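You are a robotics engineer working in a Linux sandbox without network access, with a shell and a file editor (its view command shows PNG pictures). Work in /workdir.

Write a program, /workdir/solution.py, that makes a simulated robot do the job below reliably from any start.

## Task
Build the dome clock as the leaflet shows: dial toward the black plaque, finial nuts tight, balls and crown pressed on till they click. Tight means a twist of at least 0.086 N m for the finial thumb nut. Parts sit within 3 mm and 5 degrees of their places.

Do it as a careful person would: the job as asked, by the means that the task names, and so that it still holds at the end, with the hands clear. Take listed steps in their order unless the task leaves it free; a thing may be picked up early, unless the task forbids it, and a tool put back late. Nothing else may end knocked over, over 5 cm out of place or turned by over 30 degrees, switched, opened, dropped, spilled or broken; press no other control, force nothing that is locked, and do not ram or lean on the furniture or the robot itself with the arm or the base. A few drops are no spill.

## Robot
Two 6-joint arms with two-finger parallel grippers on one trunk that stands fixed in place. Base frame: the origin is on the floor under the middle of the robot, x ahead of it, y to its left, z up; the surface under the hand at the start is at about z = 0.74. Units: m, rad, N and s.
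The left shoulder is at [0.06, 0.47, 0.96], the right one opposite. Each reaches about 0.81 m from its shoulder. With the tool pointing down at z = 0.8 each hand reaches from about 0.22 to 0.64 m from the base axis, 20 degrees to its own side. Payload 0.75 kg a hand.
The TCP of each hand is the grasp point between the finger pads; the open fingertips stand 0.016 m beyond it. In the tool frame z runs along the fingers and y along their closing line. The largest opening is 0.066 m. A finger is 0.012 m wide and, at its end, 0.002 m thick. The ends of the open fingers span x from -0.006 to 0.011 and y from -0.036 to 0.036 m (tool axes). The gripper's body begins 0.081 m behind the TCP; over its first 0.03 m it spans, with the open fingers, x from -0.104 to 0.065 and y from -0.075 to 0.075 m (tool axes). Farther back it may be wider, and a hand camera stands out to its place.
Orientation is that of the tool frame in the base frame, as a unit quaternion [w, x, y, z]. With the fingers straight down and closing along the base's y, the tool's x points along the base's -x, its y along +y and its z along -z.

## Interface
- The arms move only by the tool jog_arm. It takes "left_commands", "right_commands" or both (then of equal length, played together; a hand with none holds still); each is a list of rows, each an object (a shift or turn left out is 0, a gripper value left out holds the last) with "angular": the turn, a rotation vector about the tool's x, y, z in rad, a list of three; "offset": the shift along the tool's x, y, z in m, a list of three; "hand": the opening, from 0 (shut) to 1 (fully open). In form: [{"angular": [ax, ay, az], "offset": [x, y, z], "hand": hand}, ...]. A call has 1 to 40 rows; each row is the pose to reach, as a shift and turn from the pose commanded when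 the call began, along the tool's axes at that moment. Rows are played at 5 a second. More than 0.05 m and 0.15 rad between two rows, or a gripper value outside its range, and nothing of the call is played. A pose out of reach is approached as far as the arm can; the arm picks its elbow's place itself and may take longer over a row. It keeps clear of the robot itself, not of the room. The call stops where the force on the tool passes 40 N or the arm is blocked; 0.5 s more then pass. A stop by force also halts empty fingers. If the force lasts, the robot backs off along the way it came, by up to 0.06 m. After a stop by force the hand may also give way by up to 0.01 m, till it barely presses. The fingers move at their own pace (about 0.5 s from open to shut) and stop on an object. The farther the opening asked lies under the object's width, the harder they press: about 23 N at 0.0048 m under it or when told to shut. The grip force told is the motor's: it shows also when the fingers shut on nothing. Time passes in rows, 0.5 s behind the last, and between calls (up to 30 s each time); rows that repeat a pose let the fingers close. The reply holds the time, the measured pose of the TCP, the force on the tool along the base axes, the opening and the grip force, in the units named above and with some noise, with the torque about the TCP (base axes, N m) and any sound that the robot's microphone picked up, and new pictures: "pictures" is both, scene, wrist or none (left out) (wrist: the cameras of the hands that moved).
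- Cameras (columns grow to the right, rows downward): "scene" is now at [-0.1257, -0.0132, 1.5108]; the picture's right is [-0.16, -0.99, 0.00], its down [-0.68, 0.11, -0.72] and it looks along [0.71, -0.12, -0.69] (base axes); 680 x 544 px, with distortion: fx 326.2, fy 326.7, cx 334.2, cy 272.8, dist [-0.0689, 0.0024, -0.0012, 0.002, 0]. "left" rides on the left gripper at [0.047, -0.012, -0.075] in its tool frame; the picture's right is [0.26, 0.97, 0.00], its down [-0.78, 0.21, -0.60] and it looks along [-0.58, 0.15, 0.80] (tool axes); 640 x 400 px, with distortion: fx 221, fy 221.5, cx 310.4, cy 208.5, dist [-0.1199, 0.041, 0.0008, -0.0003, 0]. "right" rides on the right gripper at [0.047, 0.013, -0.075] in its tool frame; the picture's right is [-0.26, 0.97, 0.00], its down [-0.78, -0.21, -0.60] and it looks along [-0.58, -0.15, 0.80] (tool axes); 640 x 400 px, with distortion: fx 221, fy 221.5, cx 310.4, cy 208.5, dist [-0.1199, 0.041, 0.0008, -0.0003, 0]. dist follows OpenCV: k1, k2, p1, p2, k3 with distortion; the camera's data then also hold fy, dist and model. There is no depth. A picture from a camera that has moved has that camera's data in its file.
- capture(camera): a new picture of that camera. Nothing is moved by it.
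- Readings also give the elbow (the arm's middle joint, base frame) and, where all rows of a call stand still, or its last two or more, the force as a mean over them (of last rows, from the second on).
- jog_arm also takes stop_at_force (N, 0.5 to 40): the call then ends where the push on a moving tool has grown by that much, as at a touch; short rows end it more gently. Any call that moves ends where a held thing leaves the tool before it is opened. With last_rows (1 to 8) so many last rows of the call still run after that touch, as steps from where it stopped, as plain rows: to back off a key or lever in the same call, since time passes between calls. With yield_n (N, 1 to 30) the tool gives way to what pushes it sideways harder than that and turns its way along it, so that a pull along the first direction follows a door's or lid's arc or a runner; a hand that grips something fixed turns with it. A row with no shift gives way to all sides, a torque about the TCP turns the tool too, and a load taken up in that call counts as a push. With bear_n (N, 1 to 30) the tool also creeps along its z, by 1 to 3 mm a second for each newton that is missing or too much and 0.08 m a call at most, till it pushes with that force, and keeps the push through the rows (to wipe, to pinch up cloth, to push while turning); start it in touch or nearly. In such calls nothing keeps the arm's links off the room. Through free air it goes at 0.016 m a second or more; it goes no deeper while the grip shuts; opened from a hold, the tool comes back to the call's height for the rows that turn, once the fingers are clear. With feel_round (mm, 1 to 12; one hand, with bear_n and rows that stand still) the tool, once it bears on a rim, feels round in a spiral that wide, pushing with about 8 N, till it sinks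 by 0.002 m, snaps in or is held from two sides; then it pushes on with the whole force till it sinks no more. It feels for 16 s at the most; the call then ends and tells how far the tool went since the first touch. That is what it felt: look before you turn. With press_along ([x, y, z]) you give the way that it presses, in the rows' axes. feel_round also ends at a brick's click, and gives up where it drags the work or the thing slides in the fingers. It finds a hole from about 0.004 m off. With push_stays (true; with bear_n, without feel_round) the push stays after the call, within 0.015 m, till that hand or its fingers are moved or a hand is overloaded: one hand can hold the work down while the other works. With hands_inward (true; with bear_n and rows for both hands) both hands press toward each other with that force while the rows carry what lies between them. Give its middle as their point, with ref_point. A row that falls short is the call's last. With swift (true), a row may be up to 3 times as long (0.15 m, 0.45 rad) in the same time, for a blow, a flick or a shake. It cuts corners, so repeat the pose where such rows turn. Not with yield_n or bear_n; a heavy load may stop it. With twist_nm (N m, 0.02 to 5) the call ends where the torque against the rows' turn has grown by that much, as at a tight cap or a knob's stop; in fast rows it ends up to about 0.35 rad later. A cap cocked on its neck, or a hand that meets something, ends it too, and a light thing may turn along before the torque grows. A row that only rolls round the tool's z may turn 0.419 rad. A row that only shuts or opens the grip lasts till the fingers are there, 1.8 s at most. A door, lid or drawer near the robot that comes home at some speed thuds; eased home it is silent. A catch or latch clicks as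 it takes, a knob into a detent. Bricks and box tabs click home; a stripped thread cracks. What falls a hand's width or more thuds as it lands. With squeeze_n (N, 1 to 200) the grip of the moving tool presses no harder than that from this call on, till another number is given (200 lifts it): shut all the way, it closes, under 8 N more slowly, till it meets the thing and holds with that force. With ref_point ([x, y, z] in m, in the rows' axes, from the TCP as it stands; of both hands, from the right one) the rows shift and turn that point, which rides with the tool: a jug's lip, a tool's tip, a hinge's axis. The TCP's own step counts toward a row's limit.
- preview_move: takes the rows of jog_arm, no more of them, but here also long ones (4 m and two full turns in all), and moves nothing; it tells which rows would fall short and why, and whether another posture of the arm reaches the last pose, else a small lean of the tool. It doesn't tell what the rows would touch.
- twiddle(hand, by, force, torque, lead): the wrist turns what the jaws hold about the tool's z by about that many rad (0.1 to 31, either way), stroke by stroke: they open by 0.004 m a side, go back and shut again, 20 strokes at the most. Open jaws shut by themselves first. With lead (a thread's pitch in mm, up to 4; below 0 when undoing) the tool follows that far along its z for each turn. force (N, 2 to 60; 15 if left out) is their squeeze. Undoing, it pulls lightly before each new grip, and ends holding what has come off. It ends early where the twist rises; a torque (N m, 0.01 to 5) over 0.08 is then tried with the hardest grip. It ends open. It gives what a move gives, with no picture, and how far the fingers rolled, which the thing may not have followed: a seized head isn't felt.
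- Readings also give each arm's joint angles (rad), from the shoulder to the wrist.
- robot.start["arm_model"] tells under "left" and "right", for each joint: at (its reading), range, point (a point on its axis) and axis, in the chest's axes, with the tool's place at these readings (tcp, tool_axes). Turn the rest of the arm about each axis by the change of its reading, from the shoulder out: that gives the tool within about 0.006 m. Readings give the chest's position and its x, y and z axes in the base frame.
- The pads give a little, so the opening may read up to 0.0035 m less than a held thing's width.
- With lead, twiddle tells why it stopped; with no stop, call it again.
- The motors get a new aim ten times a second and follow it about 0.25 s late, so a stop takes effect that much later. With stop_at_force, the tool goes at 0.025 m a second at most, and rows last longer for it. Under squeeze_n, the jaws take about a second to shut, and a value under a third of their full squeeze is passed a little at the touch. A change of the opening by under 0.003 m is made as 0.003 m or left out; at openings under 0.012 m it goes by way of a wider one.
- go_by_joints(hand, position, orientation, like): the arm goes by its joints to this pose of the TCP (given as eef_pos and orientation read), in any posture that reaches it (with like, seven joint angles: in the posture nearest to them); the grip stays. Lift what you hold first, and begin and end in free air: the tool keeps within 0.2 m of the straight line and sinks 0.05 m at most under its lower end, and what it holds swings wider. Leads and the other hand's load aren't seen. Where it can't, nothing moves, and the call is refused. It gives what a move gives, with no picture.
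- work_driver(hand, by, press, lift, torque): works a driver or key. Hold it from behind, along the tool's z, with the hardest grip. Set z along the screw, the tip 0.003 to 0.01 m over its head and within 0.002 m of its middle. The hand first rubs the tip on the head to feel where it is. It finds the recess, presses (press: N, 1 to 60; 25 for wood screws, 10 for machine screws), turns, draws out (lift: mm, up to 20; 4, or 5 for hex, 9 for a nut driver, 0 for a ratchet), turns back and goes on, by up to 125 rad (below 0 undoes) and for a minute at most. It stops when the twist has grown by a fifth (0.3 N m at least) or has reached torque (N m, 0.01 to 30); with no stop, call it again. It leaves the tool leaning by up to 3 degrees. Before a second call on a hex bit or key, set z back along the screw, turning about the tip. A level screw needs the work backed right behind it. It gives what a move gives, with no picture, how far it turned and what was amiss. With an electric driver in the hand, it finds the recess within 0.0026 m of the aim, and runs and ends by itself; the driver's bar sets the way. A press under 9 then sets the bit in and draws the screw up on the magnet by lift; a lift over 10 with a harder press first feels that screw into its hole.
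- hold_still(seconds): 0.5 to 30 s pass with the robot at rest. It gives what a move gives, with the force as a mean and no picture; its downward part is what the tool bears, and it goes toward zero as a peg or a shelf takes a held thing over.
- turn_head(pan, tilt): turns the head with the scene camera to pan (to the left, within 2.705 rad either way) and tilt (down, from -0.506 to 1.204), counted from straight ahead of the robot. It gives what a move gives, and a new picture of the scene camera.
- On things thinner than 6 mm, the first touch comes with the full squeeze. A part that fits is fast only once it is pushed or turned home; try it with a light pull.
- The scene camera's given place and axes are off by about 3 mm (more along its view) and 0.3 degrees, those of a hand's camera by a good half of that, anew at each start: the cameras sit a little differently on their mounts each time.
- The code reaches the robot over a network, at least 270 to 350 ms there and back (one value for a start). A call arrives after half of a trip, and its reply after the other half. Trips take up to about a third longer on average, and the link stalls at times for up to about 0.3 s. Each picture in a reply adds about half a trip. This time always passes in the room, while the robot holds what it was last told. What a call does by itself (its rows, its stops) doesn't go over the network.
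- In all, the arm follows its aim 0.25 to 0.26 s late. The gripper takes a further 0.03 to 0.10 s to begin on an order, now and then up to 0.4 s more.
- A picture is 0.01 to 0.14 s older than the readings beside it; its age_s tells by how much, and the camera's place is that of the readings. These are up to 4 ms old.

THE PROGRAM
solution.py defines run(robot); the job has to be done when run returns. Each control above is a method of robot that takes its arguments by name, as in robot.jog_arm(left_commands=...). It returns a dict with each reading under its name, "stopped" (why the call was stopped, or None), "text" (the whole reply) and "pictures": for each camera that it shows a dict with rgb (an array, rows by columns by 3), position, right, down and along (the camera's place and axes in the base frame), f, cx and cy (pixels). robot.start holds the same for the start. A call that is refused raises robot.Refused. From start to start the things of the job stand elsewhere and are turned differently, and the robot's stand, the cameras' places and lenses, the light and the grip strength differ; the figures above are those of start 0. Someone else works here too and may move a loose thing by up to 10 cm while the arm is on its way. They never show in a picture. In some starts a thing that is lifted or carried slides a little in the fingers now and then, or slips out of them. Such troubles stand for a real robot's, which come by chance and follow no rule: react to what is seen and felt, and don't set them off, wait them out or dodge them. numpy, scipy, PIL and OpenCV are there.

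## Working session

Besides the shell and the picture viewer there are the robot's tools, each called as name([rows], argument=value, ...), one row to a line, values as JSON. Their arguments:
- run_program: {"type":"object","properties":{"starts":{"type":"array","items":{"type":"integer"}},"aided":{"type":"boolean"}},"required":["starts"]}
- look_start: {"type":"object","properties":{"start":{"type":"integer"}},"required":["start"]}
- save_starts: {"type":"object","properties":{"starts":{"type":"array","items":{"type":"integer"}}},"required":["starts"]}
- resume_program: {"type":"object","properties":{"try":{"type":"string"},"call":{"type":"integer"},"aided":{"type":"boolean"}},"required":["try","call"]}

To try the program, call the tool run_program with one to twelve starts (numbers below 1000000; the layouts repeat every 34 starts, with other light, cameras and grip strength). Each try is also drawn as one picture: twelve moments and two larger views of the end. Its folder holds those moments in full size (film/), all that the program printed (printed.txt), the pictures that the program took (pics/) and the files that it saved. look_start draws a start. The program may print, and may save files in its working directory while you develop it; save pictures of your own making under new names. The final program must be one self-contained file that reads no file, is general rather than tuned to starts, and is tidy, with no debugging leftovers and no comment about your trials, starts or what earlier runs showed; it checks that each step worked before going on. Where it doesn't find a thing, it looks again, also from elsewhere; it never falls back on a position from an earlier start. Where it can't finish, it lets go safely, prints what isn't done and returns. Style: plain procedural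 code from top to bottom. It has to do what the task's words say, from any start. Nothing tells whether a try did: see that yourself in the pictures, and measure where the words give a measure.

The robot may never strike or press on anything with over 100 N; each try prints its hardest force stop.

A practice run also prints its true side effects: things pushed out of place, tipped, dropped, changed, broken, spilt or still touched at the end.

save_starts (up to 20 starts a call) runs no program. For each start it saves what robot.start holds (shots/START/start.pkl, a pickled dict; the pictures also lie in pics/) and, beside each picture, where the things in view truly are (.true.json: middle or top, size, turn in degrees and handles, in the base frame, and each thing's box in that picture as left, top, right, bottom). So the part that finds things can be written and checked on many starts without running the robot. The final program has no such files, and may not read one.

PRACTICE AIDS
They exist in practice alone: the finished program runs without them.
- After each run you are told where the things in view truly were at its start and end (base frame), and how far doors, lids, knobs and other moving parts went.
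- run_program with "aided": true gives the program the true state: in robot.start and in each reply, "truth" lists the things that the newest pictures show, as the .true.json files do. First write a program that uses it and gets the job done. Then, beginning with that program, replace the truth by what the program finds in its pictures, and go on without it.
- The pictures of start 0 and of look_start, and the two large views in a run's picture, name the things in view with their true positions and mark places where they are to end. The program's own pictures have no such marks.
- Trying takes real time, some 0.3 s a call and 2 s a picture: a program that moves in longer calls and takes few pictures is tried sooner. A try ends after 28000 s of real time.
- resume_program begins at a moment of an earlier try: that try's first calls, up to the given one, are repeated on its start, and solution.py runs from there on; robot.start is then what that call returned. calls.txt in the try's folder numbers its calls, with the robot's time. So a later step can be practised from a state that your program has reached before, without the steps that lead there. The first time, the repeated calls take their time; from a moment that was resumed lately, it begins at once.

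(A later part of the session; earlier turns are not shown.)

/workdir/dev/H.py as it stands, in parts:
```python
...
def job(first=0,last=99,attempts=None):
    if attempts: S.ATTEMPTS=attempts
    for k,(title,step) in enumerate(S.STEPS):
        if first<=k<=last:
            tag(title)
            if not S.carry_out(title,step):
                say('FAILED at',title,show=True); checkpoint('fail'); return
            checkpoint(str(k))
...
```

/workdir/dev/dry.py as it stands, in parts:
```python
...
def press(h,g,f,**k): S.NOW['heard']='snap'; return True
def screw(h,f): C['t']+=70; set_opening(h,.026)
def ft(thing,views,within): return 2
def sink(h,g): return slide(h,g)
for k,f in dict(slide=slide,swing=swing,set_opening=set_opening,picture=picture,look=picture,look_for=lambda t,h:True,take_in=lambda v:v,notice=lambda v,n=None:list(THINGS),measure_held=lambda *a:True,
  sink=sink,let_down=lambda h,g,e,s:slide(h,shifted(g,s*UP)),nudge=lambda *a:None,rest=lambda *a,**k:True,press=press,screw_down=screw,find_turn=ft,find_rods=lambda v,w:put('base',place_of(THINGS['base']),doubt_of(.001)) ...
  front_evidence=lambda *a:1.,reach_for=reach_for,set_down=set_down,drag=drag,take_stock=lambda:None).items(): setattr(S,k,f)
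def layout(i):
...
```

```bash
cd /workdir; cat src/l_steps.py src/m_run.py
```

```text
# ---------------------------------------------------------------- bringing the base within reach of both hands

BASE_RADIUS = 0.079
# What it costs to clear a kind of thing out of the base's way.
BOTHER = {"pillar": 3.0, "platform": 3.0, "dome": 3.0, "nut": 0.3}


def distance_to_way(points, start, end):
    way = end - start
    share = np.clip((points[:, :2] - start) @ way / max(way @ way, 1e-9), 0, 1)
    return np.linalg.norm(points[:, :2] - start - share[:, None] * way, axis=1)


def in_the_way(goal):
    """The things that the base would come near if it slid straight to the goal, or would hem in against the robot."""
    start, found = place_of(THINGS["base"])[:2, 3], []
    for thing in THINGS.values():
        if thing["name"] != "base" and thing["where"] == "loose":
            pose = place_of(thing)
            room = distance_to_way(carry(pose, KINDS[thing["kind"]]["skin"][::7]), start, goal[:2, 3]).min() - BASE_RADIUS
            if room < 0.014 * (norm(start - goal[:2, 3]) > 0) or (
                    thing["kind"] not in FIXTURES and pose[0, 3] < 0.24 and gap(pose, goal) < 0.19):
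                found.append(thing)
    return found


def awkwardness(pose):
    """How hard the clock is to build there: each rod has to be near one shoulder, and the middle near both."""
    points = carry(pose, MM * np.array([[0, 0, 0], [-ROD, 0, 0], [ROD, 0, 0]]))[:, :2]
    spans = np.array([np.linalg.norm(points - SHOULDER[hand][:2], axis=1) for hand in HANDS])
    tall = [middle_of(THINGS["dome"])[None]] if "dome" in THINGS else []
    room = np.linalg.norm(np.vstack(tall + [ROOM["leaflet"], [[9, 9, 9]]])[:, :2] - points[0], axis=1).min()
    return (max(spans[:, 1:].min(0).max() - 0.49, 0) / 0.035) ** 2 + (max(spans[:, 0].max() - 0.54, 0) / 0.035) ** 2 \
        + (max(0.26 - room, 0) / 0.06) ** 2


def work_pose():
    """The best pose for the base, counting the trouble of getting it there; None if it had best stay."""
    here, spots, bother = place_of(THINGS["base"]), ROOM["table"], {}

    def trouble(pose):
        things = in_the_way(pose)
        for thing in (thing for thing in things if thing["name"] not in bother):
            movable = thing["kind"] not in FIXTURES
            bother[thing["name"]] = BOTHER.get(thing["kind"], 1.0) + 12 * (not has_grip(thing)) if movable else np.inf
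        return sum(bother[thing["name"]] for thing in things)

    best = (awkwardness(here) + min(trouble(here), 30) - 1.5, None)
    for spot in spots[(ROOM["inside"] > BASE_RADIUS + 0.012) & (spots[:, 0] < 0.47) & (np.abs(spots[:, 1]) < 0.1)]:
        poses = [pose_of([*spot, TABLE], rot_z(yaw_of(here) + turn)) for turn in np.arange(-90, 91, 15) * DEG]
        cost, pose = min(((awkwardness(pose) + 0.6 * abs(wrap(yaw_of(pose) - yaw_of(here))), pose) for pose in poses),
                         key=lambda option: option[0])
        if cost < best[0]:
            best = min(best, (cost + trouble(pose), pose), key=lambda option: option[0])
    return best[1]


def plan_drag(goal):
    """A grip with which one hand can slide the base to the goal, turning it as far as it can; that takes the wide grip."""
    here, cloud, best = place_of(THINGS["base"]), obstacles(["base"]), {"cost": np.inf}
    own, twist = carry(here, KINDS["base"]["skin"]).T, twist_between(here, goal)
    for share in (1, 0.5, 0):
        end = twisted(here, twist * [1, 1, 1, 1, 1, share])
        for hand in HANDS:
            for grip in filter(lambda grip: share == 0 or grip["width"] > 0.05, grips_on("base", here)):
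                take = station(hand, here @ grip["grip"], LIFT)
                cost = take["cost"] + 3 * (1 - share) * abs(twist[5])
                way = [between(here, end, part) @ grip["grip"] for part in np.linspace(0, 1, 7)]
                path = cost < best["cost"] and joints_along(hand, way + [shifted(way[-1], LIFT * UP)], take["path"][0])
                if path:
                    cost += max(map(strain, path))
                    if cost < best["cost"]:
                        cost += crowding(take, grip["opening"], cloud, own) + crowding({"hand": hand, "path": path, "crowding": None},
                                                                                       grip["opening"], cloud)
                    if cost < best["cost"]:
                        best = dict(grip, cost=cost, hand=hand, take=take, goal=end)
    if best["cost"] == np.inf:
        raise RuntimeError("no hand can take hold of the base")
    return best


def drag(plan):
    base, hand = THINGS["base"], plan["hand"]
    grasp(base, plan)
    start, grip = place_of(base), inverse(place_of(base)) @ tool_now(hand)
    count = 1 + int(max(gap(start, plan["goal"]) / 0.04, abs(twist_between(start, plan["goal"])[5]) / 0.35))
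    for k in [*range(1, count + 1), count]:
        done = slide(hand, shifted(between(start, plan["goal"], k / count) @ grip, 0.001 * UP), pace=0.01)
        if not done or abs(width_now(hand) - plan["width"]) > 0.003:
            break
        pose = tool_now(hand) @ inverse(grip)
        put_disc(pose_of([*pose[:2, 3], TABLE], rot_z(yaw_of(pose))), 0.004 if k == count else 0.015)
    ARMS[hand]["trim"][:] = 0
    rest(hand)
    set_opening(hand, plan["opening"])
    rise(hand, LIFT)
    settle_base(40 * DEG)


def keep_free(start, end):
    spots = ROOM["table"]
    spots = spots[distance_to_way(spots, start[:2, 3], end[:2, 3]) < BASE_RADIUS + 0.015]
    ROOM["reserved"] = np.c_[spots, np.full(len(spots), TABLE)]


def make_room():
    """Moves away the small parts that the hands couldn't take any more once the clock stands beside them."""
    base = place_of(THINGS["base"])
    keep_free(base, base)
    ROOM["coming"] = np.vstack([carry(shifted(base, PLATFORM_SEAT * MM * UP), KINDS[kind]["skin"])
                                for kind in ("platform", "movement")])
    ROOM["reserved"] = np.vstack([ROOM["reserved"], ROOM["coming"]])
    try:
        for name in ("nut 1", "nut 2", "movement", "crown"):
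            if name in THINGS and gap(place_of(THINGS[name]), base) < 0.2 and not has_grip(THINGS[name]):
                ROOM["coming"], coming = np.zeros((0, 3)), ROOM["coming"]
                put_away(THINGS[name])
                ROOM["coming"] = coming
    finally:
        ROOM["coming"] = np.zeros((0, 3))


def place_base():
    """Slides the base to where both hands reach it, clearing loose parts out of its way."""
    for _ in range(4):
        goal = work_pose()
        if goal is None:
            break
        keep_free(place_of(THINGS["base"]), goal)
        for thing in in_the_way(goal):
            if not (put_away(thing) or clear_round(thing) and put_away(thing)):
                raise RuntimeError("the %s can't be moved out of the base's way" % thing["kind"])
        drag(plan_drag(goal))
    make_room()
    if not check_front("base"):
        raise RuntimeError("the plaque can't be made out")


# ---------------------------------------------------------------- the steps of the leaflet

# Heights of the seats above the base's underside (mm), and where the balls sit on the pendulum.
PILLAR_SEAT, PLATFORM_SEAT, DOME_SEAT = 28.0, 98.0, 19.5
NUT_STOP = 0.005  # a nut slides down its rod till it is so far above the platform
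NUT_HOLD = 0.0215  # the TCP's height above the platform while a nut is turned
PINS = [spun(np.eye(4), (45 + 90 * k) * DEG) @ pose_of([PIN_CIRCLE * MM, 0, 18 * MM]) for k in range(4)]


def next_of(kind):
    """The name of a part of this kind that is still to be put on: one in a hand, else the nearest."""
    left = [thing for thing in THINGS.values() if thing["kind"] == kind and thing["where"] in ("loose", *HANDS)]
    if not left:
        raise RuntimeError("a %s is not to be found" % kind)
    return min(left, key=lambda thing: (thing["where"] == "loose") * gap(place_of(thing), place_of(THINGS["base"])))["name"]


def vacant(seats, host, kind):
    places = [inverse(place_of(THINGS[host])) @ place_of(thing) for thing in built(kind)]
    return [seat for seat in seats if all(gap(seat, place) > 0.01 for place in places)]


def on_rods(height):
    return [pose_of(MM * np.array([side * ROD, 0, height])) for side in (-1, 1)]


def fit_pendulum():
    if not built("pendulum"):
        leave(seat_part("pendulum", "base", all_round(pose_of([0, 0, 28 * MM]), 4), (SOCKET_TOP - 28) * MM, 0.10))
    examine("pendulum", 8 * DEG)


def press_ball(ball):
    for _ in range(3):
        if ball["fast"]:
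            return
        ball["fast"] = press_on(ball, 0.0187, 0)
        examine("pendulum", 44 * DEG)
        if not ball["fast"] and not sits(ball):
            lose(ball)
            raise RuntimeError("a ball has come off its pin")
    if not ball["fast"]:
        raise RuntimeError("a ball doesn't click")


def fit_balls():
    """Opposite pins take their balls in turn, so that the pendulum leans as little as can be."""
    if THINGS["pendulum"]["where"] != "watched":
        examine("pendulum", 44 * DEG)
    while True:
        for ball in built("ball"):
            press_ball(ball)
        pins = vacant(PINS, "pendulum", "ball")
        if not pins:
            return
        if len(pins) == 3:
            pins = [max(pins, key=lambda pin: gap(pin, built("ball")[0]["mount"]))]
        name = next_of("ball")
        leave(seat_part(name, "pendulum", [pose for pin in pins for pose in all_round(pin)], 0.006, 0.075))
        if THINGS[name]["fast"]:
            examine("pendulum", 44 * DEG)


def true_pendulum():
    """Turns the pendulum by its knob till its arms stand midway between the rods."""
    for _ in range(5):
        settle_base(25 * DEG)
        pendulum = examine("pendulum", 20 * DEG)
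        turn = wrap(yaw_of(place_of(THINGS["base"])) - yaw_of(place_of(pendulum)), np.pi / 2)
        if abs(turn) < 2 * DEG:
            fasten(pendulum, "base", place_of(pendulum))
            return
        goal = pose_of(place_of(pendulum)[:3, 3], rot_z(yaw_of(place_of(pendulum)) + turn))
        plan = plan_carry(pendulum, place_of(pendulum), [goal], LIFT)
        if not plan:
            raise RuntimeError("no hand can turn the pendulum")
        grasp(pendulum, plan)
        slide(plan["hand"], goal @ inverse(place_of(pendulum)) @ tool_now(plan["hand"]), pace=0.01, learn=False)
        fasten(pendulum, "base", goal)
        leave(plan)
    raise RuntimeError("the pendulum doesn't stay as it is turned")


def fit_pillars():
    while len(built("pillar")) < 2:
        seats = [pose for seat in vacant(on_rods(PILLAR_SEAT), "base", "pillar") for pose in all_round(seat)]
        leave(seat_part(next_of("pillar"), "base", seats, (ROD_TOP - PILLAR_SEAT) * MM, 0.125))


def fit_platform():
    if not built("platform"):
        settle_base(15 * DEG)
        seats = all_round(pose_of([0, 0, PLATFORM_SEAT * MM]), 2)
        leave(seat_part("platform", "base", seats, (ROD_TOP - PLATFORM_SEAT) * MM, 0.07))
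    examine_top(12 * DEG)


def pinch_line(hand):
    """The upright plane midway between the pads, as a level direction and a distance along it."""
    tool = tool_now(hand)
    return tool[:2, 1], tool[:2, 1] @ carry(tool, ARMS[hand]["point"])[:2]


def hover(hand, foot, shift=(0, 0), least=-2.0, **options):
    """Rests the arm over the nut whose foot is to end there, making up for what the hand has sunk or risen."""
    high = tool_now(hand)[2, 3] - foot[2] - NUT_HOLD
    rest(hand, shift, np.clip(high / 0.003, least, 0.7), **options)


def regrip(hand, foot, back):
    """Opens, rolls back and shuts on the nut again. Each grip tells more of where its foot is, which is corrected."""
    last = pinch_line(hand)
    foot[:2] += last[0] * (last[1] - last[0] @ foot[:2])
    hover(hand, foot, opening=0.026)
    if back:
        roll(hand, back)
    for attempt in range(3):
        if attempt:
            set_opening(hand, 0.026)
        for _ in range(4):
            off, high = foot - carry(tool_now(hand), ARMS[hand]["point"]), tool_now(hand)[2, 3] - foot[2] - NUT_HOLD
            if norm(off[:2]) < 0.001 and -0.0025 < high < 0.003:
                break
            hover(hand, foot, off)
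        set_opening(hand, 0)
        if not 0.011 < width_now(hand) < 0.019:
            raise RuntimeError("the fingers have lost the nut")
        line = pinch_line(hand)
        if abs(np.linalg.det([last[0], line[0]])) > 0.5:
            foot[:2] = np.linalg.solve([last[0], line[0]], [last[1], line[1]])
        else:
            foot[:2] += line[0] * (line[1] - line[0] @ foot[:2])
        if abs(carry(inverse(tool_now(hand)), foot + 0.0105 * UP)[0] - ARMS[hand]["point"][0]) < 0.0017:
            break
    hover(hand, foot, least=-0.3)


def twist_now(hand):
    return NOW["reply"][hand + "_wrist_torque"][2]


def screw_down(hand, foot, free):
    """Runs the nut down its rod stroke by stroke, then turns it slowly till the twist shows that it is tight.

    The twists that are read while it runs free are gathered in 'free'.
    """
    ARMS[hand]["point"] = np.array([0.001, 0, 0.01])
    rest(hand, down=1.0)
    for _ in range(22):
        left = 2.6 - MIRROR[hand] * joints_now(hand)[5]
        count, stiff = max(int(left / 1.2), 1), False
        for _ in range(count):
            stiff = not roll(hand, left / count, twist_nm=0.2) or twist_now(hand) > np.median(free) + 0.075
            if stiff:
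                break
            free.append(twist_now(hand))
        if stiff:
            regrip(hand, foot, min(0.0, 0.5 - MIRROR[hand] * joints_now(hand)[5]))
            twists = [0.0, 0.0]
            for _ in range(14):
                roll(hand, 0.08)
                twists.append(twist_now(hand) - np.median(free))
                if np.median(twists[-3:]) > 0.115:
                    hover(hand, foot, opening=0.026)
                    return
        regrip(hand, foot, -2.6 - MIRROR[hand] * joints_now(hand)[5])
    raise RuntimeError("a nut doesn't get tight")


def tighten(nut):
    """Takes a nut that sits on its rod from above and screws it down; the base may slide meanwhile."""
    pose = shifted(place_of(nut), NUT_STOP * UP)
    plan = plan_carry(nut, pose, [pose], LIFT, steepest=0)
    if not plan:
        raise RuntimeError("no hand can turn a nut")
    watch("base", doubt_of(0.001, 0.015))
    grasp(nut, dict(plan, grip=shifted(plan["grip"], NUT_STOP * UP)))
    was, foot = place_of(nut)[:3, 3], place_of(nut)[:3, 3].copy()
    try:
        screw_down(plan["hand"], foot, nut.setdefault("free", [WRIST_DRAG] * 3))
        nut["fast"] = True
    finally:
        put_disc(shifted(place_of(THINGS["base"]), foot - was), 0.008)
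    rise(plan["hand"], 0.06)


def fit_nuts():
    while True:
        slack = [nut for nut in built("nut") if not nut["fast"]]
        rods = vacant(on_rods(PLATFORM_SEAT + 3), "base", "nut")
        if slack and not sits(slack[0], (NUT_STOP, NUT_STOP / 2, 0)):
            lose(slack[0])
            raise RuntimeError("a nut isn't on its rod")
        if slack:
            tighten(slack[0])
            settle_base(32 * DEG)
        elif rods:
            leave(seat_part(next_of("nut"), "base", [pose for rod in rods for pose in all_round(rod)],
                            (ROD_TOP - PLATFORM_SEAT - 3) * MM, 0.06, short=NUT_STOP))
            examine_top(8 * DEG)
        else:
            return


def fit_movement():
    if not built("movement"):
        if THINGS["movement"]["where"] == "loose" and not check_front("movement"):
            put_away(THINGS["movement"])
            raise RuntimeError("the dial can't be made out")
        platform = examine("platform", 4 * DEG)
        turn = np.pi * (place_of(platform)[:3, 1] @ place_of(THINGS["base"])[:3, 1] < 0)
        leave(seat_part("movement", "platform", [pose_of([0, 0, 3 * MM], rot_z(turn))], 0.010, 0.07))
        fasten(platform, "base", place_of(platform))
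    examine("movement", 4 * DEG)


def fit_crown():
    if not built("crown"):
        leave(seat_part("crown", "movement", all_round(pose_of([0, 0, 64.2 * MM])), 0.0078, 0.06))
    crown = THINGS["crown"]
    crown["fast"] = crown["fast"] or press_on(crown, 0.0257, 0.009) or press_on(crown, 0.0257, 0.009)
    if not crown["fast"]:
        raise RuntimeError("the crown doesn't click")
    fasten(THINGS["movement"], "base", place_of(THINGS["movement"]))


def dome_is_home():
    """Measures the dome by its knob, and tells whether that stands where it does on a dome that is all the way down."""
    base = watch("base", doubt_of(0.002))
    dome = put("dome", place_of(THINGS["dome"]), doubt_of(0.005, height=0.004))
    views = []
    try:
        for _ in range(3):
            views.append(look_at(middle_of(dome), 0.1, views))
        seen = sum("dome" in notice(view, ["base", "dome"]) for view in views)
    finally:
        fasten(dome, "base", place_of(dome))
    if seen < 2:
        raise RuntimeError("the dome doesn't show on the base")
    return gap(place_of(dome), place_of(base)) < 0.006 and dome["mount"][2, 3] < DOME_SEAT * MM + 0.0035


def fit_dome():
    seats = all_round(pose_of([0, 0, DOME_SEAT * MM]))
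    if not built("dome"):
        watch("base", doubt_of(0.003, 0.03))
        close_views([middle_of(THINGS["base"])], 0.16, 2)
        leave(seat_part("dome", "base", seats, 0.085, 0.205))
    for offset in SEARCH:
        if dome_is_home():
            return
        dome = THINGS["dome"]
        seat = pose_of(carry(place_of(THINGS["base"]), DOME_SEAT * MM * UP), place_of(dome)[:3, :3])
        plan = plan_carry(dome, place_of(dome), [seat], LIFT)
        if not plan:
            break
        grasp(dome, plan)
        goal = shifted(seat @ inverse(place_of(dome)) @ tool_now(plan["hand"]), offset)
        rise(plan["hand"], 0.015)
        slide(plan["hand"], shifted(goal, 0.025 * UP), pace=0.005)
        let_down(plan["hand"], goal, 0.008, 0.0)
        fasten(dome, "base", seat)
        leave(plan)
    raise RuntimeError("the dome doesn't go all the way down")


STEPS = [("finding the parts", survey), ("placing the base", place_base), ("the pendulum", fit_pendulum), ("the balls", fit_balls),
         ("turning the pendulum true", true_pendulum), ("the pillars", fit_pillars), ("the platform", fit_platform),
         ("the nuts", fit_nuts), ("the movement", fit_movement), ("the crown", fit_crown), ("the dome", fit_dome),
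         ("clearing the hands", park)]


# ---------------------------------------------------------------- the whole job

ATTEMPTS = 10


def stand_back():
    """After a mishap, a hand that is down among the things lets go of what isn't its load, and rises clear of them."""
    for hand in HANDS:
        if not parked(hand):
            rest(hand)
            if not held_by(hand) and width_now(hand) < 0.05:
                set_opening(hand, width_now(hand) + 0.009)
            for _ in range(6):
                room = clearance(hand, joints_now(hand), width_now(hand), obstacles(), load_of(hand), 0.03)
                low = room < 0.025 or tool_now(hand)[2, 3] < TABLE + 0.07
                if not low or not joints_along(hand, [shifted(tool_now(hand), 0.04 * UP)], joints_now(hand)):
                    break
                rise(hand, 0.04)


def give_up():
    """Sets down what a hand still holds, and takes the arms away."""
    for action in (stand_back, unload, park):
        try:
            action()
        except (RuntimeError, NOW["robot"].Refused) as trouble:
            print("While giving up:", trouble)


def unload():
    for thing in filter(None, map(held_by, HANDS)):
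        shift_aside(thing["name"], lambda pose: {"cost": 0.0})


def carry_out(title, step):
    """Does one step; after a mishap it looks the table over and goes on from where things then are."""
    for attempt in range(ATTEMPTS):
        try:
            if attempt:
                stand_back()
            if step is not survey and (attempt or missing()):
                take_stock()
            step()
            return True
        except (RuntimeError, NOW["robot"].Refused) as trouble:
            print("At %s: %s." % (title, trouble))
    return False


def run(robot):
    NOW.update(robot=robot, reply=robot.start)
    for hand in HANDS:
        ARMS[hand]["aim"] = read_pose(robot.start, hand)
    for number, (title, step) in enumerate(STEPS):
        if not carry_out(title, step):
            give_up()
            print("Not done:", ", ".join(title for title, _ in STEPS[number:]))
            return
    print("The clock is built.")
```

```bash
cd /workdir; python - <<'E'
p='dev/dry.py'; s=open(p).read()
s=s.replace("def screw(h,f):","def screw(h,f,free):").replace("def ft(thing,views,within): return 2","def ft(thing,first,views,within): return 2")
s=s.replace("take_stock=lambda:None)","take_stock=lambda:None,sits=lambda *a:True,dome_is_home=lambda:True)")
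s=s.replace("take_in=lambda v:v,","take_in=lambda v:v,")
open(p,'w').write(s)
E
cp solution.py tmp/sol_ball.py
cat > solution.py <<'E'
import sys; sys.path.insert(0,'/workdir/dev')
from H import *
@guarded
def run(robot):
    job(attempts=5)
E
cd dev; python -c "import du, H"; (timeout 500 python dry.py 0 7 > ../tmp/d1.txt 2>&1 &) ; timeout 500 python dry.py 13 15; cat ../tmp/d1.txt
```

```text
13 ok sim 1567 cpu [5, 0, 5, 0, 1, 0, 6, 0, 2, 0, 0] downs 6 drags 1 maxc 3.2 [0.33 0.01] 71
15 ok sim 1556 cpu [4, 0, 6, 0, 1, 0, 5, 0, 2, 0, 0] downs 4 drags 1 maxc 2.7 [ 0.31 -0.01] -91
0 ok sim 1629 cpu [10, 0, 4, 0, 1, 0, 3, 1, 0, 0, 0] downs 6 drags 2 maxc 5.7 [0.38 0.  ] -88
7 ok sim 1412 cpu [4, 0, 5, 0, 1, 0, 2, 0, 2, 0, 0] downs 3 drags 1 maxc 3.7 [0.32 0.02] -130
```

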